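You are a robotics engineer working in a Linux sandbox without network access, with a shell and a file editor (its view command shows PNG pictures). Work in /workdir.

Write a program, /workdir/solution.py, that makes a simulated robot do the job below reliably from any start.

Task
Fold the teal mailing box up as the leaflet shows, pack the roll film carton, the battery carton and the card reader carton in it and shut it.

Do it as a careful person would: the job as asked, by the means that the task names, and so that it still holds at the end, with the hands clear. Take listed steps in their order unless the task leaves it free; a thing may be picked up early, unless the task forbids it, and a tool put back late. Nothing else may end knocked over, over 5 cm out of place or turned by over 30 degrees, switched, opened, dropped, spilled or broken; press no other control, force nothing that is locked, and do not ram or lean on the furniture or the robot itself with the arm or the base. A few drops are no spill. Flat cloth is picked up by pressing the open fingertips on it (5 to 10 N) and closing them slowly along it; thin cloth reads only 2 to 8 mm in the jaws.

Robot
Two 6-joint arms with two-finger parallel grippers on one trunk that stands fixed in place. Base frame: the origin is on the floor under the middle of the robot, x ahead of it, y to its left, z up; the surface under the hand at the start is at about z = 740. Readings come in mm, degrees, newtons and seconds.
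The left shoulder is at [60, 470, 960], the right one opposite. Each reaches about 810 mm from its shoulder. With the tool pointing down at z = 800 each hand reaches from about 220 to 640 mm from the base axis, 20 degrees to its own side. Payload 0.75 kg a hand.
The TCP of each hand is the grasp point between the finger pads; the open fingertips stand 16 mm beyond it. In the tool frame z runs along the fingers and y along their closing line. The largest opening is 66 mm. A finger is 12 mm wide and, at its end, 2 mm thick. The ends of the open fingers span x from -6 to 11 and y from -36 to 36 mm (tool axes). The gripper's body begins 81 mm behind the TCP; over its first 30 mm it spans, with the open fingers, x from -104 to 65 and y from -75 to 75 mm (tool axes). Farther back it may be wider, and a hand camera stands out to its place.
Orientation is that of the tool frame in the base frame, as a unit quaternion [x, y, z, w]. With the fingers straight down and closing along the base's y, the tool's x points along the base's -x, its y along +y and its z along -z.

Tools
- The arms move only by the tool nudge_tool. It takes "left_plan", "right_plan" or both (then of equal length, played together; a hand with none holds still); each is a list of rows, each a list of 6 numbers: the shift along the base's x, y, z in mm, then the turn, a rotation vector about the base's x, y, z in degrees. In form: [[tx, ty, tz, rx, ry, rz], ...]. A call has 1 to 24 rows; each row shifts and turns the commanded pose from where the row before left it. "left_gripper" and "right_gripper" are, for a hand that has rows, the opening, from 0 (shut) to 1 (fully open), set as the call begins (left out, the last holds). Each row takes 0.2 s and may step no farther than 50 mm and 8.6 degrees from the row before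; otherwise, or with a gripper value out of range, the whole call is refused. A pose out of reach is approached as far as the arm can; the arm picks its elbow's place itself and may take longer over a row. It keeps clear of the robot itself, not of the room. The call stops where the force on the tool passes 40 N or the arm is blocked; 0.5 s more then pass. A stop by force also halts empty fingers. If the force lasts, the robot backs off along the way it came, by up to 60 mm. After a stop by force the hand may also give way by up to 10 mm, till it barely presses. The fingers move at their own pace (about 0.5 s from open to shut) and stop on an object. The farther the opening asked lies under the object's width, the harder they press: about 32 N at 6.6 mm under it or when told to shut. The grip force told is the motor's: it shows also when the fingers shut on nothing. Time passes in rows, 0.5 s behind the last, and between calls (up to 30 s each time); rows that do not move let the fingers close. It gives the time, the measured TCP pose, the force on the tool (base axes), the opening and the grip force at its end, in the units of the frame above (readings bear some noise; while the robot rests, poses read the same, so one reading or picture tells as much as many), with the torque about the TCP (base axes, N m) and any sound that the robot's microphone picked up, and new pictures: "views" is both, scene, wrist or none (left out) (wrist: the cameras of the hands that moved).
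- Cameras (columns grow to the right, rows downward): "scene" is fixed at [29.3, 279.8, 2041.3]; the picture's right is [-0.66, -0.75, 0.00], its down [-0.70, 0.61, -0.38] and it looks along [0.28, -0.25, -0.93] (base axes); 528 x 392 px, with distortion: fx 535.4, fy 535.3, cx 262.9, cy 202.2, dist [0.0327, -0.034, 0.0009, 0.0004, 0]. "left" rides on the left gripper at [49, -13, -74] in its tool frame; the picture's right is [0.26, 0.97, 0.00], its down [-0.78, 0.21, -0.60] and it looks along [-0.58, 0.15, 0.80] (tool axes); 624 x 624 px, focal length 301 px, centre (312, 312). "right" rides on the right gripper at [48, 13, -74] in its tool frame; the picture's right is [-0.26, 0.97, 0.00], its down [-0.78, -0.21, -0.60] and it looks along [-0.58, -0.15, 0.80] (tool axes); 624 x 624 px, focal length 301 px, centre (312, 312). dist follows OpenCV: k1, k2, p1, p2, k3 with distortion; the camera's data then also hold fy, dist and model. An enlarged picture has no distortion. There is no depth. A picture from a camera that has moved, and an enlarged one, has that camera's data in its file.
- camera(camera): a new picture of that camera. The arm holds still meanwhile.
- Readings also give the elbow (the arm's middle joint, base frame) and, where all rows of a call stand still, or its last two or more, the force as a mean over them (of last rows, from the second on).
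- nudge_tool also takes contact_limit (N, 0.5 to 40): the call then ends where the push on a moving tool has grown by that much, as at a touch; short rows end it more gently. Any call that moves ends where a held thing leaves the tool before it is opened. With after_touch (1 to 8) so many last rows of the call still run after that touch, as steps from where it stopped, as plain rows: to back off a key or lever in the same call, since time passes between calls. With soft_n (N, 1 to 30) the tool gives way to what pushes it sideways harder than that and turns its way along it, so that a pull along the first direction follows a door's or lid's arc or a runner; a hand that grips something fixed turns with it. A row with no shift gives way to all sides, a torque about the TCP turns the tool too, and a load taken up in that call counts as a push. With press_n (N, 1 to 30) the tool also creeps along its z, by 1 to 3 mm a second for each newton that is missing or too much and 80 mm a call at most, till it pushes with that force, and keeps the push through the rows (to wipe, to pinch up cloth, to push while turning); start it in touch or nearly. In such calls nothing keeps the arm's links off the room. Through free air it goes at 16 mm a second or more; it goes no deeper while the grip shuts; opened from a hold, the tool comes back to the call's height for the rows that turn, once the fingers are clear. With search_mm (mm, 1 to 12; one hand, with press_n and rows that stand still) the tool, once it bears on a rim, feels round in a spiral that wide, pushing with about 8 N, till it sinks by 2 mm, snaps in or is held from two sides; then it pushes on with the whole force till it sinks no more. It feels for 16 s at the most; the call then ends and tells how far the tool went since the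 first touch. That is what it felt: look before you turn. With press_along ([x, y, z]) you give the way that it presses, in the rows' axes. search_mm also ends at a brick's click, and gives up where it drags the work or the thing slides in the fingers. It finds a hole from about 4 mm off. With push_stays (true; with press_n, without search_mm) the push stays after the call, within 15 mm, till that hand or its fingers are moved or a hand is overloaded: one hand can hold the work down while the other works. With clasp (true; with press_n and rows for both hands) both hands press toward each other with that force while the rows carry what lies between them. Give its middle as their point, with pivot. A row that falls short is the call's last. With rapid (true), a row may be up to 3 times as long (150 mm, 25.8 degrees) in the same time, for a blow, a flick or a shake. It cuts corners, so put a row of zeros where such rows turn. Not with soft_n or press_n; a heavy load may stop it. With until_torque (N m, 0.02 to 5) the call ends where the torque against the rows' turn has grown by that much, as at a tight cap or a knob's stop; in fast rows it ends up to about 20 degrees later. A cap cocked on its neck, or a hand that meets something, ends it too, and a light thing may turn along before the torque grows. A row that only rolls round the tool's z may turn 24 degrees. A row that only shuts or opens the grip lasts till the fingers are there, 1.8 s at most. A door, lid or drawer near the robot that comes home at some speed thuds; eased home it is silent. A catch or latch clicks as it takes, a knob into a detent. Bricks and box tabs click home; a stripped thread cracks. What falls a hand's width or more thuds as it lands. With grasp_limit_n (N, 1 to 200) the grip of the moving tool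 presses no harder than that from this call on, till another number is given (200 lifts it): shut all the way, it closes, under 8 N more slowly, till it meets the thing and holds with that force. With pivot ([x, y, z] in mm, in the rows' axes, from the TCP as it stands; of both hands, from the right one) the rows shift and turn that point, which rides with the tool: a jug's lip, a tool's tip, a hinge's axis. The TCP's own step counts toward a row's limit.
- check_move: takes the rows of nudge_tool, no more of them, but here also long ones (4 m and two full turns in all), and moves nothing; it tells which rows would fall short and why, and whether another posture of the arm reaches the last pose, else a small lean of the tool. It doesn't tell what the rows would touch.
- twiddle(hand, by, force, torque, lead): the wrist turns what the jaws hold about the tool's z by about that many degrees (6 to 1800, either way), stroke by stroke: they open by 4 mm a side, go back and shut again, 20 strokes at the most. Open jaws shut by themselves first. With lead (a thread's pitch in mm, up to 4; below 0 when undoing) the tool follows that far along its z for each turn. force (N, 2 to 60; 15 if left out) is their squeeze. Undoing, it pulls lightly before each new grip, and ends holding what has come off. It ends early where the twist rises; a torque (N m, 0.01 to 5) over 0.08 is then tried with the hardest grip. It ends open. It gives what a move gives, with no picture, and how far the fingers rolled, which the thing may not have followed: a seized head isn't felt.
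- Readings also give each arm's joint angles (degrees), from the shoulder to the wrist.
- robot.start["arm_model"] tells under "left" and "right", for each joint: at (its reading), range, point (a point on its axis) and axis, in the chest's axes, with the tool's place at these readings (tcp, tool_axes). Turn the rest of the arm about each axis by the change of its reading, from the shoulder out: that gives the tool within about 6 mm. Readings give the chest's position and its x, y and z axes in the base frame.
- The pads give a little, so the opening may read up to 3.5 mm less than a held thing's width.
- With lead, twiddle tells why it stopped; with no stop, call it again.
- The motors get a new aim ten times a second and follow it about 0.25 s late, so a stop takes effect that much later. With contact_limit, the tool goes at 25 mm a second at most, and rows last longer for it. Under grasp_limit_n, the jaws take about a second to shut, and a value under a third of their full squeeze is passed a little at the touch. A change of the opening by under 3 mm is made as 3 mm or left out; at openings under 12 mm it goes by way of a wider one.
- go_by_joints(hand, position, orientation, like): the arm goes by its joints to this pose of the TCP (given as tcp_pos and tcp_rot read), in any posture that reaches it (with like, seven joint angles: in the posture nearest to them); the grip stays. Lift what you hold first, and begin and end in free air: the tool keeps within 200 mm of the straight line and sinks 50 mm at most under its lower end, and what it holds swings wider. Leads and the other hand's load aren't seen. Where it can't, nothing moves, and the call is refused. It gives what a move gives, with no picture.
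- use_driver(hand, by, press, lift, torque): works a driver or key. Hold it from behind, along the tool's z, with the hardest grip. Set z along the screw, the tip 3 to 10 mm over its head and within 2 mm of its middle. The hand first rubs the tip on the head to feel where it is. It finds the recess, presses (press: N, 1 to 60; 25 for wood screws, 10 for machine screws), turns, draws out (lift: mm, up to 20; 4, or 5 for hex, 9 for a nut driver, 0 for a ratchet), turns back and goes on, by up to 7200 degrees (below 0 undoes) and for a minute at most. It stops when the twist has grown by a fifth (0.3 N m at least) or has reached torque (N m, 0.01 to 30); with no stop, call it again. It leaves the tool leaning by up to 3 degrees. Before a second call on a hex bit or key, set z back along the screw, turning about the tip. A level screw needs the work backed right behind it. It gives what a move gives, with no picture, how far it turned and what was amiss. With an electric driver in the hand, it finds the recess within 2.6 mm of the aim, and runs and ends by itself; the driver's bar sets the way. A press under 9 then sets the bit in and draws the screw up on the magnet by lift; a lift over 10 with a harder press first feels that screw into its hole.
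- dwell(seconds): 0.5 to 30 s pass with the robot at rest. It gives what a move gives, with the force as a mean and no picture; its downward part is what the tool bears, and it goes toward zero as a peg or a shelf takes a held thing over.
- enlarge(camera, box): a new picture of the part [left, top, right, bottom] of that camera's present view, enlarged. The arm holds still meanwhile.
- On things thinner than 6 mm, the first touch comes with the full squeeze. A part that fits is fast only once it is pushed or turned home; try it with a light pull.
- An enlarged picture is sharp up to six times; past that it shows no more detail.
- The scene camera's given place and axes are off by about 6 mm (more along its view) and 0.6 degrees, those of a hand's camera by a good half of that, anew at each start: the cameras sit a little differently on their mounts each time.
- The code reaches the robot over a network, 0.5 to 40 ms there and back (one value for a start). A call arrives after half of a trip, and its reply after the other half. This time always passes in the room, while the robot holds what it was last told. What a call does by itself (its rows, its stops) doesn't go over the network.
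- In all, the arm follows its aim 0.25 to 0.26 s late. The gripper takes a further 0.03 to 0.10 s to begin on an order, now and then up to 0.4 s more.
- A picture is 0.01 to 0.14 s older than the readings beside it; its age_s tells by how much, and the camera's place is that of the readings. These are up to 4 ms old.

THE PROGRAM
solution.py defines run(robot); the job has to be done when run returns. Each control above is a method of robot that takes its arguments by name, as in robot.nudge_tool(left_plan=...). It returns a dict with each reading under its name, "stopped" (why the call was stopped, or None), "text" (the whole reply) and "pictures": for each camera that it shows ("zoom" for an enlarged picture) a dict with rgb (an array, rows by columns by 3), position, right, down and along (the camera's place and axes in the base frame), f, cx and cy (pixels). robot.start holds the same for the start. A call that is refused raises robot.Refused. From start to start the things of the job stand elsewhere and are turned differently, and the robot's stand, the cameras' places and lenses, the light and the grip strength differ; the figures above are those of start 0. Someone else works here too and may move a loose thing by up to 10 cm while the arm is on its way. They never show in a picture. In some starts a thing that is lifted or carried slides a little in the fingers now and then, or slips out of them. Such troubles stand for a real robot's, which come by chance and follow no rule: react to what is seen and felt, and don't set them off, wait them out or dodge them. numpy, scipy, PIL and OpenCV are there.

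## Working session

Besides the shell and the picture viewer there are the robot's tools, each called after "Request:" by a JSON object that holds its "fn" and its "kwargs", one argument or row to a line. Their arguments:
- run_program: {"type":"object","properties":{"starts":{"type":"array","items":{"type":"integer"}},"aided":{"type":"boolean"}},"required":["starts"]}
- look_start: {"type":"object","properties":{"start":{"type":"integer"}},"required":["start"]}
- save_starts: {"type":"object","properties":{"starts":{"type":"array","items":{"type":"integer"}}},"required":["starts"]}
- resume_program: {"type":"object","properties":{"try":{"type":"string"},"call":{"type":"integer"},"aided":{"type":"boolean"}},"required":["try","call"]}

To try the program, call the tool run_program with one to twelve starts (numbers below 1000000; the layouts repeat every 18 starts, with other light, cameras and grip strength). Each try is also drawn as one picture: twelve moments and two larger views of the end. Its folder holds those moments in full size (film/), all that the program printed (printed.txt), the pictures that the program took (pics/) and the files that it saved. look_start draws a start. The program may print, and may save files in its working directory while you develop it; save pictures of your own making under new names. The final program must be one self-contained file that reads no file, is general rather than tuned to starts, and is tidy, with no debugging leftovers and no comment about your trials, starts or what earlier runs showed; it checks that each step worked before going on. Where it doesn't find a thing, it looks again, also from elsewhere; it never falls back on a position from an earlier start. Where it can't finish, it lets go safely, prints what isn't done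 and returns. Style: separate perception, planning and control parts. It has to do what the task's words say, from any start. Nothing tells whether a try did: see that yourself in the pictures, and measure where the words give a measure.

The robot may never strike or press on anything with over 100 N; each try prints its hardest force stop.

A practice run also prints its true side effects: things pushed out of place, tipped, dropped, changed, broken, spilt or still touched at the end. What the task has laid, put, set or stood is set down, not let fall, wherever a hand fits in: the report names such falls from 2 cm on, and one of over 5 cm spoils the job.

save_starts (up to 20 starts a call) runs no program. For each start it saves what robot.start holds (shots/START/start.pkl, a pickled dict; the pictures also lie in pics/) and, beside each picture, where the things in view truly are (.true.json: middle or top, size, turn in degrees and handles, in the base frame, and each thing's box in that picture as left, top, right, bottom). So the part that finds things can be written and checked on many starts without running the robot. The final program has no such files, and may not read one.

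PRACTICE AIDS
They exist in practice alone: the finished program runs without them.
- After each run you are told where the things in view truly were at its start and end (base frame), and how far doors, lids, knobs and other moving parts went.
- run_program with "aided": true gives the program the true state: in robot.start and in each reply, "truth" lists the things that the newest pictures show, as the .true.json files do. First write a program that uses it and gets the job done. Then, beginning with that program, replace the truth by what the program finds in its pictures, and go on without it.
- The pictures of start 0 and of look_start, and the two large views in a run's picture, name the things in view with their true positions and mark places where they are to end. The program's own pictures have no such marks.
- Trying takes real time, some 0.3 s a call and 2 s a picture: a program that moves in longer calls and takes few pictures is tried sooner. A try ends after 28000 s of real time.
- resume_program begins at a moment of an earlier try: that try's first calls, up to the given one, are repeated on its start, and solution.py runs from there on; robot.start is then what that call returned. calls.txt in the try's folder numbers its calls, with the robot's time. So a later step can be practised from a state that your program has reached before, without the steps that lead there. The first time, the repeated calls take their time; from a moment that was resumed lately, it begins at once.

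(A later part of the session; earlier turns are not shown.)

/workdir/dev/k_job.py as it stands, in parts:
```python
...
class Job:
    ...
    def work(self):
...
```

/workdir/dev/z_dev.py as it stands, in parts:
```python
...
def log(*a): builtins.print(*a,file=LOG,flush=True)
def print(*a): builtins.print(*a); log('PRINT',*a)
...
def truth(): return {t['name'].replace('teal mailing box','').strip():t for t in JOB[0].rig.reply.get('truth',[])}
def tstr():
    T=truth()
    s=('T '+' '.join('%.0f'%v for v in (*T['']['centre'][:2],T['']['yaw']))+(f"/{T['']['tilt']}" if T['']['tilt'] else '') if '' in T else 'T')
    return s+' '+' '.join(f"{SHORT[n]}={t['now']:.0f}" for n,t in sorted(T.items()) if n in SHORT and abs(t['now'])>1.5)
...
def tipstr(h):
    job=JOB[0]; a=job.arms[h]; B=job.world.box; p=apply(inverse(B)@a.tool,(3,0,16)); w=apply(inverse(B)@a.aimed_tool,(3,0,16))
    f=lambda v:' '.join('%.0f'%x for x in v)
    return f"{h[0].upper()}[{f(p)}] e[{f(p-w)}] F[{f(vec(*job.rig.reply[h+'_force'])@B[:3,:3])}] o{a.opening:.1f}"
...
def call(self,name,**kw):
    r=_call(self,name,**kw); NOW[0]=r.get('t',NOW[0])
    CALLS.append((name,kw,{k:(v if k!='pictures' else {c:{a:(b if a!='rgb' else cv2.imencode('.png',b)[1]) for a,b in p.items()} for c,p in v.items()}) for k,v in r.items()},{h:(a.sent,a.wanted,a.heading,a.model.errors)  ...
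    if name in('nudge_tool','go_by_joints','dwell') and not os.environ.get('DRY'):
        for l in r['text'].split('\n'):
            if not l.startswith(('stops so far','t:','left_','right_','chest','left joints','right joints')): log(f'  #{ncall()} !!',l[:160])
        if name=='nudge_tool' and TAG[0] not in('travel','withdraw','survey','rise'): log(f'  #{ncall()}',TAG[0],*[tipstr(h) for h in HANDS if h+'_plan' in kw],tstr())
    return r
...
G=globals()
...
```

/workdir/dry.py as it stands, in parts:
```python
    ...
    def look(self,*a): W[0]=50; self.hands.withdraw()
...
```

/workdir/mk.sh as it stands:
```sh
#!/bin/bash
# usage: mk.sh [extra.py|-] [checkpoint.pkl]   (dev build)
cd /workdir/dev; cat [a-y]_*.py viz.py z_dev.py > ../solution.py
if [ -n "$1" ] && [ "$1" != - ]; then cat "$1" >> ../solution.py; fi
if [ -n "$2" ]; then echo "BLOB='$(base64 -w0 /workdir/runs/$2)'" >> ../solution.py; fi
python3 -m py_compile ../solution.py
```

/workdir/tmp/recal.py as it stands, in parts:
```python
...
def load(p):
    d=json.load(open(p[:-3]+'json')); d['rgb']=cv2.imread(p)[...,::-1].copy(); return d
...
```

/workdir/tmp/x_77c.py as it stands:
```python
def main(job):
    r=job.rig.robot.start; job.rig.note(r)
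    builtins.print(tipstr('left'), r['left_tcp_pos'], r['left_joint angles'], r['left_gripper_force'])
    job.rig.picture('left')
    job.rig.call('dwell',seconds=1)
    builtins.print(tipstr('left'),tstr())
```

View /workdir/tmp/t.png

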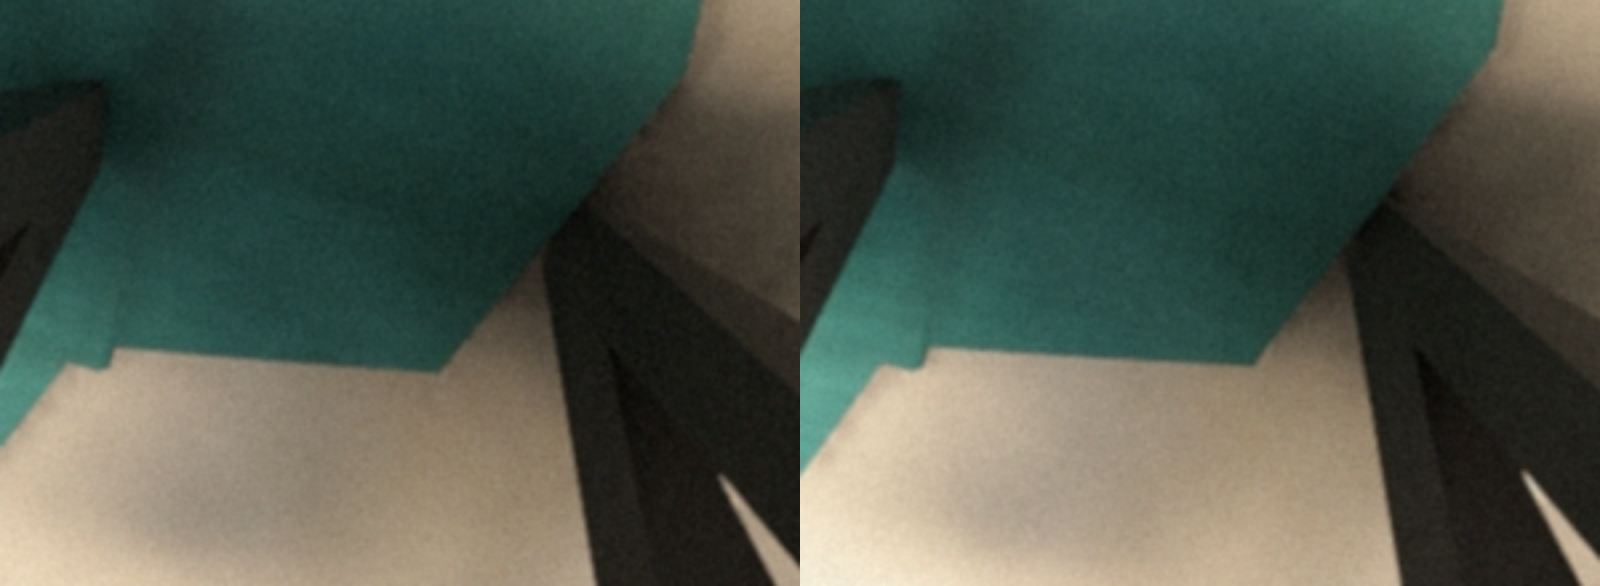

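Request:
{"fn": "resume_program", "kwargs": {
  "try": "083_start77",
  "call": 359,
  "aided": true
}}

```text
start 77: the program ran to its end; ended at 801 s after 2 calls; force stops 0; side effects: order box lid is still touched; order box left dust is still touched; picture: runs/088_start77/film.png
truly, at the start (base frame, mm): teal mailing box middle [352.0, 77.0, 741.0], turned -2.0 degrees; roll film carton middle [536.0, -252.0, 762.0], turned 82.0 degrees; teal mailing box inside top [352.0, 79.0, 743.0], turned -2.0 degrees; battery carton middle [453.0, -230.0, 759.0], turned 73.0 degrees; card reader carton middle [369.0, -217.0, 758.0], turned 81.0 degrees; teal mailing box back wall middle [356.0, 176.0, 741.0], turned to -0.0 degrees (shut 90.0, open 0.0); teal mailing box left side middle [239.0, 82.0, 741.0], turned to -0.0 degrees (shut 90.0, open 0.0); teal mailing box left back ear middle [243.0, 180.0, 741.0], turned to 0.0 degrees (shut 90.0, open 0.0); teal mailing box front wall middle [348.0, -21.0, 741.0], turned to -0.0 degrees (shut 90.0, open 0.0); teal mailing box right side middle [465.0, 73.0, 741.0], turned to -0.0 degrees (shut 90.0, open 0.0); teal mailing box right back ear middle [469.0, 170.0, 741.0], turned to 0.0 degrees (shut 90.0, open 0.0); teal mailing box wall top middle [347.0, -51.0, 741.0], turned to -0.0 degrees (shut 90.0, open 0.0); teal mailing box lid middle [360.0, 269.0, 741.0], turned to 0.0 degrees (shut 90.0, open 0.0); teal mailing box left front ear middle [235.0, -15.0, 741.0], turned to -0.0 degrees (shut 90.0, open 0.0); teal mailing box right front ear middle [461.0, -25.0, 741.0], turned to -0.0 degrees (shut 90.0, open 0.0); teal mailing box left lid wing middle [258.0, 276.0, 741.0], turned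 to 0.0 degrees (shut 90.0, open 0.0)
truly, at the end (base frame, mm): teal mailing box middle [344.0, 57.0, 742.0], turned -21.0 degrees; roll film carton middle [536.0, -252.0, 762.0], turned 82.0 degrees; teal mailing box inside top [344.0, 59.0, 743.0], turned -21.0 degrees; battery carton middle [453.0, -230.0, 759.0], turned 73.0 degrees; card reader carton middle [369.0, -217.0, 758.0], turned 81.0 degrees; teal mailing box left lid wing middle [317.0, 275.0, 742.0], turned to 0.6 degrees (shut 90.0, open 0.0); teal mailing box lid middle [411.0, 236.0, 741.0], turned to 0.0 degrees (shut 90.0, open 0.0); teal mailing box lid flap middle [443.0, 319.0, 742.0], turned to 0.5 degrees (shut 90.0, open 0.0); teal mailing box left back ear middle [316.0, 150.0, 768.0], turned to 72.9 degrees (shut 90.0, open 0.0); teal mailing box back wall middle [378.0, 149.0, 742.0], turned to -0.0 degrees (shut 90.0, open 0.0); teal mailing box right lid wing middle [489.0, 210.0, 761.0], turned to 90.3 degrees (shut 90.0, open 0.0); teal mailing box right back ear middle [426.0, 108.0, 769.0], turned to 72.8 degrees (shut 90.0, open 0.0); teal mailing box left side middle [262.0, 88.0, 768.0], turned to 89.0 degrees (shut 90.0, open 0.0); teal mailing box right side middle [425.0, 26.0, 768.0], turned to 89.0 degrees (shut 90.0, open 0.0); teal mailing box inner wall middle [321.0, -3.0, 769.0], turned to 95.9 degrees (shut 90.0, open 0.0); yellow plug middle [439.0, -451.0, 747.0], turned -90.0 degrees
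truly, parts that move: teal mailing box back wall turns from 90 (shut) to 0 (open) degrees: -0 at the start, -0 to -0 on the way, -0 at the end; teal mailing box left side turns from 90 (shut) to 0 (open) degrees: -0 at the start, -0 to 89 on the way, 89 at the end; teal mailing box left back ear turns from 90 (shut) to 0 (open) degrees: 0 at the start, 0 to 72.9 on the way, 72.9 at the end; teal mailing box front wall turns from 90 (shut) to 0 (open) degrees: -0 at the start, -0 to -0 on the way, -0 at the end; teal mailing box right side turns from 90 (shut) to 0 (open) degrees: -0 at the start, -0 to 89 on the way, 89 at the end; teal mailing box right back ear turns from 90 (shut) to 0 (open) degrees: 0 at the start, 0 to 72.8 on the way, 72.8 at the end; teal mailing box wall top turns from 90 (shut) to 0 (open) degrees: -0 at the start, -0 to -0 on the way, -0 at the end; teal mailing box lid turns from 90 (shut) to 0 (open) degrees: 0 at the start, 0 to 0.1 on the way, 0 at the end
L[-93 212 3] e[83 -171 -238] F[-8 -0 18] o51.3 [321.8, 288.6, 758.7] [41.5, 23.6, 0.0, 125.2, -18.5, 36.7, 137.3] 7.2
L[-92 212 3] e[83 -171 -238] F[-7 -1 16] o51.3 T 344 57 -21 inner=96 earBL=73 sideL=89 earBR=73 wingR=90 sideR=89
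```

```bash
cd /workdir && python3 - <<'E'
import pickle,numpy as np
for run in('085','086'):
    C=pickle.load(open(f'/workdir/runs/{run}_start77/log.pkl','rb'))
    for i,c in enumerate(C[:16]):
        if c[0]=='nudge_tool': print(run,i+1,len(c[1].get('left_plan',[])),c[1].get('grasp_limit_n'),c[2].get('left_tcp_pos'),c[2].get('left_joint angles'),c[2]['left_force'],c[2]['left_opening'],c[2]['left_gripper_force'])
E
python3 tmp/lev.py all '075_*' '077_*' '081_*' '084_*' > tmp/lev_all.txt; grep -c . tmp/lev_all.txt; python3 - <<'E'
import re,collections,numpy as np
rows=[]
for l in open('/workdir/tmp/lev_all.txt'):
    m=re.match(r'(\S+) (\d) (ok |BAD) (\w)\[(\S+) (\S+) (\S+)\] e\[(\S+) (\S+) (\S+)\] o(\S+) \| e\[(\S+) (\S+) (\S+)\] F\[(\S+) (\S+) (\S+)\] o(\S+) \| o(\S+) a(\S+) \| o(\S+) a(\S+) \| a(\S+)',l)
    if not m: continue
    x,y=float(m[5]),float(m[6]); key='flap' if y>250 else 'wing'+'LR'[x>0] if y>150 else 'inner' if y<-100 else 'side'+'LR'[x>0]
    if float(m[20])<1.5: rows.append((key,float(m[17]),float(m[10]),float(m[19]),float(m[21]),int(m[22]),int(m[23])))
for key in sorted({r[0] for r in rows}):
    R=sorted(r[1:] for r in rows if r[0]==key)
    print(key,' '.join(f'{r[0]:.0f}:{r[4]}' for r in R))
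E
```

```text
085 4 17 None [306.9, 291.6, 772.8] [43.8, 18.9, 0.0, 129.9, -21.2, 35.2, 142.2] [2.1, -1.3, 3.1] 52.8 0.2
085 6 7 None [312.6, 290.5, 759.6] [43.1, 22.3, 0.0, 128.1, -21.5, 34.6, 141.6] [-16.9, 8.6, 14.4] 55.4 6.0
085 9 2 None [312.8, 290.4, 758.6] [42.6, 22.8, 0.0, 127.1, -19.4, 35.8, 138.8] [-8.2, 5.8, 20.1] 53.6 1.5
085 12 2 9 [313.1, 290.3, 758.6] [42.4, 22.8, 0.0, 127.0, -19.1, 35.8, 138.5] [-8.8, 4.1, 19.4] 51.6 8.8
085 15 18 15 [337.1, 279.9, 763.1] [34.2, 50.1, 0.0, 84.1, 0.4, 93.4, 108.4] [-8.4, 4.9, 3.5] 6.4 0.0
085 16 2 None [333.2, 281.0, 771.5] [34.7, 45.9, 0.0, 88.7, 0.0, 89.3, 109.7] [9.0, -5.9, -4.9] 0.0 2.7
086 3 17 None [308.4, 291.8, 775.9] [43.4, 18.4, 0.0, 129.7, -20.7, 35.7, 141.5] [2.0, -1.3, 3.6] 52.8 0.0
086 5 7 None [321.0, 289.0, 762.6] [42.3, 21.9, 0.0, 127.5, -21.7, 34.0, 141.2] [-5.1, 4.1, 1.5] 52.8 0.7
086 6 2 None [321.1, 289.4, 758.8] [41.6, 23.5, 0.0, 125.5, -18.8, 36.4, 137.8] [-6.6, 5.1, 14.4] 52.5 0.1
086 7 2 9 [322.2, 288.9, 758.9] [41.4, 23.7, 0.0, 125.0, -18.3, 37.0, 137.1] [-9.0, 4.2, 16.8] 51.3 7.1
086 8 18 15 [346.1, 277.3, 773.3] [33.8, 50.2, 0.0, 81.4, 0.3, 96.3, 108.2] [-11.0, 6.6, 15.8] 40.9 14.2
086 9 2 None [342.9, 279.5, 774.5] [34.2, 46.6, 0.0, 86.2, -0.3, 90.8, 109.4] [5.7, -4.1, -5.5] 5.8 0.0
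086 10 6 200 [323.2, 286.3, 786.0] [38.0, 27.0, 0.0, 111.9, -5.7, 60.5, 120.1] [7.1, -4.9, -4.3] 56.8 0.1
086 11 3 None [326.0, 286.0, 832.6] [37.8, 21.1, 0.0, 110.3, -5.5, 68.0, 119.0] [0.4, 0.4, -5.3] 56.8 0.1
086 12 13 None [305.1, 475.2, 1001.7] [-2.1, -20.1, 0.0, 121.8, 1.1, 78.8, 3.0] [7.6, -0.6, 1.1] 56.8 0.0
086 14 0 None [303.1, 475.9, 1001.8] [-2.3, -20.4, 0.0, 122.0, 1.2, 78.9, 2.8] [6.1, 0.0, -0.3] 56.8 0.0
086 16 0 14 [303.0, 475.9, 1001.8] [-2.4, -20.4, 0.0, 122.1, 1.2, 78.9, 2.8] [5.6, -0.5, -0.4] 56.8 0.0
225
flap 13:4 15:47 15:47 15:11 17:48 18:10 19:49 19:49 19:49 19:49 19:9 19:48 20:47 21:49 21:10 21:20 22:49 22:9 23:49 23:49 23:49 24:50 24:50 25:49 26:50 26:49 28:50 30:13
inner 20:46 23:45 24:44 24:43 24:46 24:43 24:44 24:48 24:45 24:46 25:45 25:44 25:47 25:44 26:44 26:47 26:2 26:44 26:45 26:45 26:45 26:46 27:45 28:44 28:46 29:45 30:45 30:46
sideL 18:8 18:5 18:3 19:6 19:10 19:11 19:13 20:7 20:47 20:8 20:3 21:8 21:10 21:4 21:12 21:47 22:15 22:6 22:7 23:47 23:47 23:47 23:7 23:47 24:47 24:47 25:47
sideR 23:13 24:14 24:13 24:12 24:14 24:10 25:13 25:13 25:15 25:14 26:12 26:11 26:10 26:12 27:47 27:14 27:14 27:14 28:12 28:14 28:14 28:13 28:14 28:14 29:11 29:13 30:12
wingL 11:48 15:7 17:10 18:6 18:48 18:49 19:9 19:49 20:49 20:50 20:48 20:50 21:48 21:49 22:49 22:48 23:49 24:50 24:49 24:13 24:49 25:49 25:48 25:11 26:50 26:50 26:49 27:49
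wingR 21:12 24:15 25:15 25:14 25:49 25:49 26:48 26:12 26:11 26:14 27:13 27:47 27:13 27:48 27:16 27:48 28:12 28:48 28:14 29:11 29:11 30:48 30:11 30:48 31:13 32:48 32:14 34:12
```

```bash
cd /workdir && python3 - <<'E'
import pickle,numpy as np
C=pickle.load(open('/workdir/runs/086_start77/log.pkl','rb'))
kw=C[7][1]; print({k:v for k,v in kw.items() if k!='left_plan'}); print(np.round(kw['left_plan'],1).tolist())
open('/workdir/tmp/x_77d.py','w').write(f'''
ROWS={np.round(kw['left_plan'],3).tolist()}
def main(job):
    for i in range(0,10):
        r=job.rig.call('nudge_tool',left_plan=ROWS[i:i+1],grasp_limit_n=15)
        log(i,tipstr('left').split('e[')[0],r['left_force'],r['left_opening'],r['left_gripper_force'],tstr()[:14],truth().get('left lid wing',{{}}).get('now'))
''')
E
./mk.sh /workdir/tmp/x_77d.py 084_start77/ck/333.pkl
```

```text
{'grasp_limit_n': 15}
[[2.9, -2.0, 1.7, 0.4, 2.2, 0.1], [0.9, -0.6, 1.0, 0.6, 2.2, -0.0], [1.0, -0.6, 1.0, 0.6, 2.2, -0.0], [1.0, -0.6, 0.9, 0.6, 2.1, -0.0], [1.1, -0.6, 0.8, 0.6, 2.1, -0.0], [1.1, -0.5, 0.8, 0.6, 2.1, -0.0], [1.1, -0.5, 0.7, 0.6, 2.1, -0.0], [1.1, -0.5, 0.7, 0.7, 2.1, -0.0], [1.1, -0.5, 0.7, 0.7, 2.1, -0.0], [1.6, -0.7, 0.7, 0.9, 2.9, -0.1], [1.6, -0.6, 0.7, 0.9, 2.9, -0.1], [1.6, -0.6, 0.7, 0.9, 2.9, -0.1], [1.6, -0.6, 0.4, 0.9, 2.9, -0.1], [1.6, -0.5, 0.4, 0.9, 2.9, -0.1], [1.6, -0.5, 0.4, 0.9, 2.9, -0.1], [1.6, -0.5, 0.1, 0.9, 2.9, -0.1], [1.6, -0.5, 0.1, 0.9, 2.9, -0.1], [1.5, -0.4, 0.1, 0.9, 2.9, -0.1]]
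```

Request:
{"fn": "resume_program", "kwargs": {
  "try": "083_start77",
  "call": 359,
  "aided": true
}}

```text
start 77: the program ran to its end; ended at 808 s after 10 calls; force stops 0; side effects: order box lid is still touched; order box left dust is still touched; picture: runs/089_start77/film.png
truly, at the start (base frame, mm): teal mailing box middle [352.0, 77.0, 741.0], turned -2.0 degrees; roll film carton middle [536.0, -252.0, 762.0], turned 82.0 degrees; teal mailing box inside top [352.0, 79.0, 743.0], turned -2.0 degrees; battery carton middle [453.0, -230.0, 759.0], turned 73.0 degrees; card reader carton middle [369.0, -217.0, 758.0], turned 81.0 degrees; teal mailing box back wall middle [356.0, 176.0, 741.0], turned to -0.0 degrees (shut 90.0, open 0.0); teal mailing box left side middle [239.0, 82.0, 741.0], turned to -0.0 degrees (shut 90.0, open 0.0); teal mailing box left back ear middle [243.0, 180.0, 741.0], turned to 0.0 degrees (shut 90.0, open 0.0); teal mailing box front wall middle [348.0, -21.0, 741.0], turned to -0.0 degrees (shut 90.0, open 0.0); teal mailing box right side middle [465.0, 73.0, 741.0], turned to -0.0 degrees (shut 90.0, open 0.0); teal mailing box right back ear middle [469.0, 170.0, 741.0], turned to 0.0 degrees (shut 90.0, open 0.0); teal mailing box wall top middle [347.0, -51.0, 741.0], turned to -0.0 degrees (shut 90.0, open 0.0); teal mailing box lid middle [360.0, 269.0, 741.0], turned to 0.0 degrees (shut 90.0, open 0.0); teal mailing box left front ear middle [235.0, -15.0, 741.0], turned to -0.0 degrees (shut 90.0, open 0.0); teal mailing box right front ear middle [461.0, -25.0, 741.0], turned to -0.0 degrees (shut 90.0, open 0.0); teal mailing box left lid wing middle [258.0, 276.0, 741.0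], turned to 0.0 degrees (shut 90.0, open 0.0)
truly, at the end (base frame, mm): teal mailing box middle [349.0, 55.0, 742.0], turned -21.0 degrees; roll film carton middle [536.0, -252.0, 762.0], turned 82.0 degrees; teal mailing box inside top [350.0, 57.0, 743.0], turned -21.0 degrees; battery carton middle [453.0, -230.0, 759.0], turned 73.0 degrees; card reader carton middle [369.0, -217.0, 758.0], turned 81.0 degrees; teal mailing box left lid wing middle [326.0, 272.0, 750.0], turned to 24.8 degrees (shut 90.0, open 0.0); teal mailing box lid middle [418.0, 233.0, 741.0], turned to 0.0 degrees (shut 90.0, open 0.0); teal mailing box lid flap middle [450.0, 316.0, 742.0], turned to 0.5 degrees (shut 90.0, open 0.0); teal mailing box left back ear middle [322.0, 148.0, 769.0], turned to 72.9 degrees (shut 90.0, open 0.0); teal mailing box back wall middle [385.0, 147.0, 742.0], turned to -0.1 degrees (shut 90.0, open 0.0); teal mailing box right lid wing middle [496.0, 207.0, 761.0], turned to 90.3 degrees (shut 90.0, open 0.0); teal mailing box right back ear middle [432.0, 105.0, 769.0], turned to 72.8 degrees (shut 90.0, open 0.0); teal mailing box left side middle [268.0, 86.0, 768.0], turned to 89.0 degrees (shut 90.0, open 0.0); teal mailing box right side middle [431.0, 24.0, 768.0], turned to 89.0 degrees (shut 90.0, open 0.0); teal mailing box inner wall middle [326.0, -5.0, 769.0], turned to 95.9 degrees (shut 90.0, open 0.0); teal mailing box wall top middle [325.0, -9.0, 795.0], turned to 83.2 degrees (shut 90.0, open 0.0)
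truly, parts that move: teal mailing box back wall turns from 90 (shut) to 0 (open) degrees: -0 at the start, -0.1 to -0 on the way, -0.1 at the end; teal mailing box left side turns from 90 (shut) to 0 (open) degrees: -0 at the start, -0 to 89 on the way, 89 at the end; teal mailing box left back ear turns from 90 (shut) to 0 (open) degrees: 0 at the start, 0 to 72.9 on the way, 72.9 at the end; teal mailing box front wall turns from 90 (shut) to 0 (open) degrees: -0 at the start, -0 to -0 on the way, -0 at the end; teal mailing box right side turns from 90 (shut) to 0 (open) degrees: -0 at the start, -0 to 89 on the way, 89 at the end; teal mailing box right back ear turns from 90 (shut) to 0 (open) degrees: 0 at the start, 0 to 72.8 on the way, 72.8 at the end; teal mailing box wall top turns from 90 (shut) to 0 (open) degrees: -0 at the start, -0 to 83.2 on the way, 83.2 at the end; teal mailing box lid turns from 90 (shut) to 0 (open) degrees: 0 at the start, 0 to 0 on the way, 0 at the end
```

```bash
cd /workdir && grep -v "^  #" runs/089_start77/log.txt
```

```text
0 L[-91 212 4]  [-10.7, 5.7, 14.8] 50.5 12.3 T 344 57 -21 i 3.2
1 L[-91 212 5]  [-8.9, 3.8, 13.8] 45.2 11.9 T 347 56 -21 i 5.8
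2 L[-90 212 6]  [-10.5, 5.2, 14.0] 43.5 13.1 T 347 56 -21 i 7.9
3 L[-90 212 6]  [-9.4, 5.1, 14.4] 43.2 12.9 T 349 55 -21 i 10.1
4 L[-89 212 8]  [-11.1, 5.9, 12.8] 42.9 14.3 T 349 55 -21 i 12.4
5 L[-89 212 9]  [-10.3, 5.1, 12.9] 42.6 13.2 T 349 55 -21 i 14.7
6 L[-88 212 9]  [-11.2, 5.5, 13.5] 42.6 12.9 T 349 55 -21 i 16.7
7 L[-88 212 10]  [-10.4, 5.3, 13.3] 42.6 12.7 T 349 55 -21 i 19.0
8 L[-87 212 11]  [-11.6, 5.7, 13.4] 42.3 13.4 T 349 55 -21 i 21.4
9 L[-87 212 13]  [-10.3, 6.3, 14.0] 42.3 14.3 T 349 55 -21 i 24.8
end real s 17 t 808.2 {}
```

```bash
cd /workdir && python3 - <<'E'
s=open('/workdir/tmp/x_77d.py').read()
s=s.replace("for i in range(0,10):","for i,j in((0,4),(4,8),(8,18)):").replace("ROWS[i:i+1]","ROWS[i:j]").replace("log(i,","builtins.print(i,")
open('/workdir/tmp/x_77d.py','w').write(s)
E
./mk.sh /workdir/tmp/x_77d.py 084_start77/ck/333.pkl
```

```text
(no output)
```

Request:
{"fn": "resume_program", "kwargs": {
  "try": "083_start77",
  "call": 359,
  "aided": true
}}

```text
start 77: the program ran to its end; ended at 806 s after 3 calls; force stops 0; side effects: order box left dust is still touched; picture: runs/090_start77/film.png
truly, at the start (base frame, mm): teal mailing box middle [352.0, 77.0, 741.0], turned -2.0 degrees; roll film carton middle [536.0, -252.0, 762.0], turned 82.0 degrees; teal mailing box inside top [352.0, 79.0, 743.0], turned -2.0 degrees; battery carton middle [453.0, -230.0, 759.0], turned 73.0 degrees; card reader carton middle [369.0, -217.0, 758.0], turned 81.0 degrees; teal mailing box back wall middle [356.0, 176.0, 741.0], turned to -0.0 degrees (shut 90.0, open 0.0); teal mailing box left side middle [239.0, 82.0, 741.0], turned to -0.0 degrees (shut 90.0, open 0.0); teal mailing box left back ear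 middle [243.0, 180.0, 741.0], turned to 0.0 degrees (shut 90.0, open 0.0); teal mailing box front wall middle [348.0, -21.0, 741.0], turned to -0.0 degrees (shut 90.0, open 0.0); teal mailing box right side middle [465.0, 73.0, 741.0], turned to -0.0 degrees (shut 90.0, open 0.0); teal mailing box right back ear middle [469.0, 170.0, 741.0], turned to 0.0 degrees (shut 90.0, open 0.0); teal mailing box wall top middle [347.0, -51.0, 741.0], turned to -0.0 degrees (shut 90.0, open 0.0); teal mailing box lid middle [360.0, 269.0, 741.0], turned to 0.0 degrees (shut 90.0, open 0.0); teal mailing box left front ear middle [235.0, -15.0, 741.0], turned to -0.0 degrees (shut 90.0, open 0.0); teal mailing box right front ear middle [461.0, -25.0, 741.0], turned to -0.0 degrees (shut 90.0, open 0.0); teal mailing box left lid wing middle [258.0, 276.0, 741.0], turned to 0.0 degrees (shut 90.0, open 0.0)
truly, at the end (base frame, mm): teal mailing box middle [349.0, 55.0, 742.0], turned -21.0 degrees; roll film carton middle [536.0, -252.0, 762.0], turned 82.0 degrees; teal mailing box inside top [350.0, 56.0, 743.0], turned -21.0 degrees; battery carton middle [453.0, -230.0, 759.0], turned 73.0 degrees; card reader carton middle [369.0, -217.0, 758.0], turned 81.0 degrees; teal mailing box left lid wing middle [332.0, 270.0, 756.0], turned to 49.0 degrees (shut 90.0, open 0.0); teal mailing box lid middle [419.0, 233.0, 741.0], turned to 0.0 degrees (shut 90.0, open 0.0); teal mailing box lid flap middle [451.0, 315.0, 742.0], turned to 0.5 degrees (shut 90.0, open 0.0); teal mailing box left back ear middle [322.0, 148.0, 769.0], turned to 72.9 degrees (shut 90.0, open 0.0); teal mailing box back wall middle [385.0, 146.0, 742.0], turned to -0.1 degrees (shut 90.0, open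 0.0); teal mailing box right lid wing middle [496.0, 206.0, 761.0], turned to 90.3 degrees (shut 90.0, open 0.0); teal mailing box right back ear middle [432.0, 105.0, 769.0], turned to 72.8 degrees (shut 90.0, open 0.0); teal mailing box left side middle [268.0, 86.0, 768.0], turned to 89.0 degrees (shut 90.0, open 0.0); teal mailing box right side middle [430.0, 23.0, 768.0], turned to 89.0 degrees (shut 90.0, open 0.0); teal mailing box inner wall middle [326.0, -6.0, 769.0], turned to 95.9 degrees (shut 90.0, open 0.0); teal mailing box wall top middle [325.0, -9.0, 795.0], turned to 83.2 degrees (shut 90.0, open 0.0)
truly, parts that move: teal mailing box back wall turns from 90 (shut) to 0 (open) degrees: -0 at the start, -0.1 to -0 on the way, -0.1 at the end; teal mailing box left side turns from 90 (shut) to 0 (open) degrees: -0 at the start, -0 to 89 on the way, 89 at the end; teal mailing box left back ear turns from 90 (shut) to 0 (open) degrees: 0 at the start, 0 to 72.9 on the way, 72.9 at the end; teal mailing box front wall turns from 90 (shut) to 0 (open) degrees: -0 at the start, -0 to -0 on the way, -0 at the end; teal mailing box right side turns from 90 (shut) to 0 (open) degrees: -0 at the start, -0 to 89 on the way, 89 at the end; teal mailing box right back ear turns from 90 (shut) to 0 (open) degrees: 0 at the start, 0 to 72.8 on the way, 72.8 at the end; teal mailing box wall top turns from 90 (shut) to 0 (open) degrees: -0 at the start, -0 to 83.2 on the way, 83.2 at the end; teal mailing box lid turns from 90 (shut) to 0 (open) degrees: 0 at the start, 0 to 0 on the way, 0 at the end
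0 L[-90 212 7]  [-10.3, 6.0, 15.0] 45.2 12.7 T 347 56 -21 i 10.6
4 L[-88 212 10]  [-11.4, 6.0, 15.1] 42.9 13.2 T 349 55 -21 i 19.4
8 L[-79 212 21]  [-14.0, 6.1, 17.1] 41.2 14.4 T 349 55 -21 i 49.0
```

```bash
cd /workdir && ./mk.sh /workdir/tmp/x_77c.py 084_start77/ck/333.pkl
```

```text
(no output)
```

Request:
{"fn": "resume_program", "kwargs": {
  "try": "083_start77",
  "call": 360,
  "aided": true
}}

```text
start 77: the program ran to its end; ended at 805 s after 2 calls; force stops 0; side effects: none; picture: runs/091_start77/film.png
truly, at the start (base frame, mm): teal mailing box middle [352.0, 77.0, 741.0], turned -2.0 degrees; roll film carton middle [536.0, -252.0, 762.0], turned 82.0 degrees; teal mailing box inside top [352.0, 79.0, 743.0], turned -2.0 degrees; battery carton middle [453.0, -230.0, 759.0], turned 73.0 degrees; card reader carton middle [369.0, -217.0, 758.0], turned 81.0 degrees; teal mailing box back wall middle [356.0, 176.0, 741.0], turned to -0.0 degrees (shut 90.0, open 0.0); teal mailing box left side middle [239.0, 82.0, 741.0], turned to -0.0 degrees (shut 90.0, open 0.0); teal mailing box left back ear middle [243.0, 180.0, 741.0], turned to 0.0 degrees (shut 90.0, open 0.0); teal mailing box front wall middle [348.0, -21.0, 741.0], turned to -0.0 degrees (shut 90.0, open 0.0); teal mailing box right side middle [465.0, 73.0, 741.0], turned to -0.0 degrees (shut 90.0, open 0.0); teal mailing box right back ear middle [469.0, 170.0, 741.0], turned to 0.0 degrees (shut 90.0, open 0.0); teal mailing box wall top middle [347.0, -51.0, 741.0], turned to -0.0 degrees (shut 90.0, open 0.0); teal mailing box lid middle [360.0, 269.0, 741.0], turned to 0.0 degrees (shut 90.0, open 0.0); teal mailing box left front ear middle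 [235.0, -15.0, 741.0], turned to -0.0 degrees (shut 90.0, open 0.0); teal mailing box right front ear middle [461.0, -25.0, 741.0], turned to -0.0 degrees (shut 90.0, open 0.0); teal mailing box left lid wing middle [258.0, 276.0, 741.0], turned to 0.0 degrees (shut 90.0, open 0.0)
truly, at the end (base frame, mm): teal mailing box middle [349.0, 56.0, 742.0], turned -20.0 degrees; roll film carton middle [536.0, -252.0, 762.0], turned 82.0 degrees; teal mailing box inside top [350.0, 58.0, 743.0], turned -20.0 degrees; battery carton middle [453.0, -230.0, 759.0], turned 73.0 degrees; card reader carton middle [369.0, -217.0, 758.0], turned 81.0 degrees; teal mailing box left lid wing middle [320.0, 274.0, 742.0], turned to 0.1 degrees (shut 90.0, open 0.0); teal mailing box lid middle [415.0, 236.0, 741.0], turned to 0.0 degrees (shut 90.0, open 0.0); teal mailing box lid flap middle [445.0, 319.0, 742.0], turned to 0.5 degrees (shut 90.0, open 0.0); teal mailing box left back ear middle [320.0, 149.0, 768.0], turned to 72.9 degrees (shut 90.0, open 0.0); teal mailing box back wall middle [383.0, 149.0, 742.0], turned to -0.0 degrees (shut 90.0, open 0.0); teal mailing box right lid wing middle [493.0, 211.0, 761.0], turned to 90.2 degrees (shut 90.0, open 0.0); teal mailing box right back ear middle [431.0, 109.0, 768.0], turned to 72.8 degrees (shut 90.0, open 0.0); teal mailing box left side middle [268.0, 86.0, 768.0], turned to 89.0 degrees (shut 90.0, open 0.0); teal mailing box right side middle [431.0, 27.0, 768.0], turned to 89.0 degrees (shut 90.0, open 0.0); teal mailing box inner wall middle [327.0, -4.0, 769.0], turned to 95.9 degrees (shut 90.0, open 0.0); teal mailing box wall top middle [326.0, -8.0, 795.0], turned to 83.2 degrees (shut 90.0, open 0.0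)
truly, parts that move: teal mailing box back wall turns from 90 (shut) to 0 (open) degrees: -0 at the start, -0 to -0 on the way, -0 at the end; teal mailing box left side turns from 90 (shut) to 0 (open) degrees: -0 at the start, -0 to 89 on the way, 89 at the end; teal mailing box left back ear turns from 90 (shut) to 0 (open) degrees: 0 at the start, 0 to 72.9 on the way, 72.9 at the end; teal mailing box front wall turns from 90 (shut) to 0 (open) degrees: -0 at the start, -0 to -0 on the way, -0 at the end; teal mailing box right side turns from 90 (shut) to 0 (open) degrees: -0 at the start, -0 to 89 on the way, 89 at the end; teal mailing box right back ear turns from 90 (shut) to 0 (open) degrees: 0 at the start, 0 to 72.8 on the way, 72.8 at the end; teal mailing box wall top turns from 90 (shut) to 0 (open) degrees: -0 at the start, -0 to 83.2 on the way, 83.2 at the end; teal mailing box lid turns from 90 (shut) to 0 (open) degrees: 0 at the start, 0 to 0 on the way, 0 at the end
L[-79 213 13] e[97 -170 -227] F[-10 2 4] o0.0 [346.1, 278.8, 765.5] [33.7, 50.9, 0.0, 81.6, 0.2, 95.1, 107.9] 18.9
L[-79 213 13] e[97 -170 -228] F[-10 2 3] o0.0 T 349 56 -20 inner=96 earBL=73 sideL=89 earBR=73 wingR=90 sideR=89 top=83
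```

```bash
cd /workdir && python3 - <<'E'
import pickle,numpy as np
C=pickle.load(open('/workdir/runs/086_start77/log.pkl','rb'))
print({k:v for k,v in C[6][1].items() if k!='left_plan'},np.round(C[6][1]['left_plan'],1).tolist())
open('/workdir/tmp/x_77e.py','w').write(f'''
PINCH={np.round(C[6][1]['left_plan'],3).tolist()}
ROWS={np.round(C[7][1]['left_plan'],3).tolist()}
def main(job):
    R=job.rig.robot
    def say(r): builtins.print(r['t'],r['left_tcp_pos'],r['left_force'],r['left_opening'],r['left_gripper_force'],[t['now'] for t in r.get('truth',[]) if 'left lid wing' in t['name']])
    a=R.nudge_tool(left_plan=PINCH,left_gripper=0,grasp_limit_n=9)
    b=R.nudge_tool(left_plan=ROWS,grasp_limit_n=15)
    say(a);say(b)
''')
E
./mk.sh /workdir/tmp/x_77e.py 084_start77/ck/333.pkl
```

```text
{'grasp_limit_n': 9, 'left_gripper': 0.0} [[2.1, -0.5, 0.4, -0.0, -0.2, -0.2], [-0.0, 0.0, 0.0, 0.0, 0.0, 0.0]]
```

Request:
{"fn": "resume_program", "kwargs": {
  "try": "083_start77",
  "call": 358,
  "aided": true
}}

```text
start 77: the program ran to its end; ended at 804 s after 2 calls; force stops 0; side effects: order box left dust is still touched; picture: runs/092_start77/film.png
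truly, at the start (base frame, mm): teal mailing box middle [352.0, 77.0, 741.0], turned -2.0 degrees; roll film carton middle [536.0, -252.0, 762.0], turned 82.0 degrees; teal mailing box inside top [352.0, 79.0, 743.0], turned -2.0 degrees; battery carton middle [453.0, -230.0, 759.0], turned 73.0 degrees; card reader carton middle [369.0, -217.0, 758.0], turned 81.0 degrees; teal mailing box back wall middle [356.0, 176.0, 741.0], turned to -0.0 degrees (shut 90.0, open 0.0); teal mailing box left side middle [239.0, 82.0, 741.0], turned to -0.0 degrees (shut 90.0, open 0.0); teal mailing box left back ear middle [243.0, 180.0, 741.0], turned to 0.0 degrees (shut 90.0, open 0.0); teal mailing box front wall middle [348.0, -21.0, 741.0], turned to -0.0 degrees (shut 90.0, open 0.0); teal mailing box right side middle [465.0, 73.0, 741.0], turned to -0.0 degrees (shut 90.0, open 0.0); teal mailing box right back ear middle [469.0, 170.0, 741.0], turned to 0.0 degrees (shut 90.0, open 0.0); teal mailing box wall top middle [347.0, -51.0, 741.0], turned to -0.0 degrees (shut 90.0, open 0.0); teal mailing box lid middle [360.0, 269.0, 741.0], turned to 0.0 degrees (shut 90.0, open 0.0); teal mailing box left front ear middle [235.0, -15.0, 741.0], turned to -0.0 degrees (shut 90.0, open 0.0); teal mailing box right front ear middle [461.0, -25.0, 741.0], turned to -0.0 degrees (shut 90.0, open 0.0); teal mailing box left lid wing middle [258.0, 276.0, 741.0], turned to 0.0 degrees (shut 90.0, open 0.0)
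truly, at the end (base frame, mm): teal mailing box middle [350.0, 54.0, 742.0], turned -21.0 degrees; roll film carton middle [536.0, -252.0, 762.0], turned 82.0 degrees; teal mailing box inside top [351.0, 56.0, 743.0], turned -21.0 degrees; battery carton middle [453.0, -230.0, 759.0], turned 73.0 degrees; card reader carton middle [369.0, -217.0, 758.0], turned 81.0 degrees; teal mailing box left lid wing middle [332.0, 270.0, 756.0], turned to 48.6 degrees (shut 90.0, open 0.0); teal mailing box lid middle [419.0, 233.0, 741.0], turned to 0.0 degrees (shut 90.0, open 0.0); teal mailing box lid flap middle [452.0, 315.0, 742.0], turned to 0.5 degrees (shut 90.0, open 0.0); teal mailing box left back ear middle [323.0, 147.0, 769.0], turned to 72.9 degrees (shut 90.0, open 0.0); teal mailing box back wall middle [386.0, 146.0, 742.0], turned to -0.1 degrees (shut 90.0, open 0.0); teal mailing box right lid wing middle [497.0, 206.0, 761.0], turned to 90.2 degrees (shut 90.0, open 0.0); teal mailing box right back ear middle [433.0, 105.0, 769.0], turned to 72.8 degrees (shut 90.0, open 0.0); teal mailing box left side middle [269.0, 86.0, 768.0], turned to 89.0 degrees (shut 90.0, open 0.0); teal mailing box right side middle [431.0, 23.0, 768.0], turned to 89.0 degrees (shut 90.0, open 0.0); teal mailing box inner wall middle [326.0, -6.0, 769.0], turned to 95.9 degrees (shut 90.0, open 0.0); teal mailing box wall top middle [325.0, -9.0, 795.0], turned to 83.2 degrees (shut 90.0, open 0.0)
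truly, parts that move: teal mailing box back wall turns from 90 (shut) to 0 (open) degrees: -0 at the start, -0.1 to -0 on the way, -0.1 at the end; teal mailing box left side turns from 90 (shut) to 0 (open) degrees: -0 at the start, -0 to 89 on the way, 89 at the end; teal mailing box left back ear turns from 90 (shut) to 0 (open) degrees: 0 at the start, 0 to 72.9 on the way, 72.9 at the end; teal mailing box front wall turns from 90 (shut) to 0 (open) degrees: -0 at the start, -0 to -0 on the way, -0 at the end; teal mailing box right side turns from 90 (shut) to 0 (open) degrees: -0 at the start, -0 to 89 on the way, 89 at the end; teal mailing box right back ear turns from 90 (shut) to 0 (open) degrees: 0 at the start, 0 to 72.8 on the way, 72.8 at the end; teal mailing box wall top turns from 90 (shut) to 0 (open) degrees: -0 at the start, -0 to 83.2 on the way, 83.2 at the end; teal mailing box lid turns from 90 (shut) to 0 (open) degrees: 0 at the start, 0 to 0.1 on the way, 0 at the end
799.5 [321.6, 288.7, 758.7] [-7.0, 2.1, 14.6] 51.3 7.2 [0.6]
804.1 [345.5, 277.5, 773.0] [-13.5, 6.6, 16.7] 41.2 13.9 [48.6]
```

```bash
cd /workdir; cat > tmp/x_77b.py <<'E'
def main(job):
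    job.eyes.look()
    G['STOP']=lambda job,what: what.startswith('folding') or job.tries[what]>4
    job.work()
E
./mk.sh /workdir/tmp/x_77b.py 084_start77/ck/333.pkl
```

```text
(no output)
```

Request:
{"fn": "resume_program", "kwargs": {
  "try": "083_start77",
  "call": 373,
  "aided": true
}}

```text
start 77: the program ran to its end; ended at 902 s after 39 calls; force stops 0; side effects: none; picture: runs/093_start77/film.png
truly, at the start (base frame, mm): teal mailing box middle [352.0, 77.0, 741.0], turned -2.0 degrees; roll film carton middle [536.0, -252.0, 762.0], turned 82.0 degrees; teal mailing box inside top [352.0, 79.0, 743.0], turned -2.0 degrees; battery carton middle [453.0, -230.0, 759.0], turned 73.0 degrees; card reader carton middle [369.0, -217.0, 758.0], turned 81.0 degrees; teal mailing box back wall middle [356.0, 176.0, 741.0], turned to -0.0 degrees (shut 90.0, open 0.0); teal mailing box left side middle [239.0, 82.0, 741.0], turned to -0.0 degrees (shut 90.0, open 0.0); teal mailing box left back ear middle [243.0, 180.0, 741.0], turned to 0.0 degrees (shut 90.0, open 0.0); teal mailing box front wall middle [348.0, -21.0, 741.0], turned to -0.0 degrees (shut 90.0, open 0.0); teal mailing box right side middle [465.0, 73.0, 741.0], turned to -0.0 degrees (shut 90.0, open 0.0); teal mailing box right back ear middle [469.0, 170.0, 741.0], turned to 0.0 degrees (shut 90.0, open 0.0); teal mailing box wall top middle [347.0, -51.0, 741.0], turned to -0.0 degrees (shut 90.0, open 0.0); teal mailing box lid middle [360.0, 269.0, 741.0], turned to 0.0 degrees (shut 90.0, open 0.0); teal mailing box left front ear middle [235.0, -15.0, 741.0], turned to -0.0 degrees (shut 90.0, open 0.0); teal mailing box right front ear middle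 [461.0, -25.0, 741.0], turned to -0.0 degrees (shut 90.0, open 0.0); teal mailing box left lid wing middle [258.0, 276.0, 741.0], turned to 0.0 degrees (shut 90.0, open 0.0)
truly, at the end (base frame, mm): teal mailing box middle [341.0, 58.0, 742.0], turned -20.0 degrees; roll film carton middle [536.0, -252.0, 762.0], turned 82.0 degrees; teal mailing box inside top [342.0, 60.0, 743.0], turned -20.0 degrees; battery carton middle [453.0, -230.0, 759.0], turned 73.0 degrees; card reader carton middle [369.0, -217.0, 758.0], turned 81.0 degrees; yellow plug middle [439.0, -451.0, 747.0], turned -90.0 degrees; green plug middle [447.0, -414.0, 746.0], turned -90.0 degrees; blue plug middle [449.0, 560.0, 746.0], turned -90.0 degrees; white plug middle [450.0, -380.0, 745.0], turned -90.0 degrees; red plug middle [449.0, 600.0, 746.0], turned -90.0 degrees; teal mailing box left lid wing middle [315.0, 275.0, 748.0], turned to 19.3 degrees (shut 90.0, open 0.0); teal mailing box lid flap middle [439.0, 320.0, 742.0], turned to 0.5 degrees (shut 90.0, open 0.0); teal mailing box lid middle [408.0, 237.0, 741.0], turned to 0.0 degrees (shut 90.0, open 0.0); mail order work board middle [453.0, -233.0, 744.0], turned 78.0 degrees; teal mailing box left back ear middle [313.0, 151.0, 769.0], turned to 72.7 degrees (shut 90.0, open 0.0); teal mailing box right lid wing middle [486.0, 212.0, 761.0], turned to 90.1 degrees (shut 90.0, open 0.0)
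truly, parts that move: teal mailing box back wall turns from 90 (shut) to 0 (open) degrees: -0 at the start, -0.4 to -0 on the way, -0 at the end; teal mailing box left side turns from 90 (shut) to 0 (open) degrees: -0 at the start, -0 to 89 on the way, 89 at the end; teal mailing box left back ear turns from 90 (shut) to 0 (open) degrees: 0 at the start, 0 to 72.9 on the way, 72.7 at the end; teal mailing box front wall turns from 90 (shut) to 0 (open) degrees: -0 at the start, -0 to 89.6 on the way, 89.6 at the end; teal mailing box right side turns from 90 (shut) to 0 (open) degrees: -0 at the start, -0 to 89 on the way, 88.9 at the end; teal mailing box right back ear turns from 90 (shut) to 0 (open) degrees: 0 at the start, 0 to 72.8 on the way, 72.7 at the end; teal mailing box wall top turns from 90 (shut) to 0 (open) degrees: -0 at the start, -0 to 83.2 on the way, 79.3 at the end; teal mailing box lid turns from 90 (shut) to 0 (open) degrees: 0 at the start, 0 to 0 on the way, 0 at the end
While lifting the left wing: the edge has slipped out of the fingers
```

```bash
cd /workdir && python3 tmp/lev.py all '093_*' | cut -c1-150
```

```text
093/77 1 BAD L[-93 209 7] e[3 -1 3] o53.1 | e[1 -0 2] F[-8 1 19] o53.4 | o47.0 a0 | o0.6 a0 | a0
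093/77 2 ok  L[-94 211 6] e[2 1 2] o53.1 | e[-0 -0 -1] F[-9 2 15] o53.1 | o51.6 a0 | o40.9 a48 | a19
{('wingL', False): [0, 1], ('wingL', True): [1, 0]}
```

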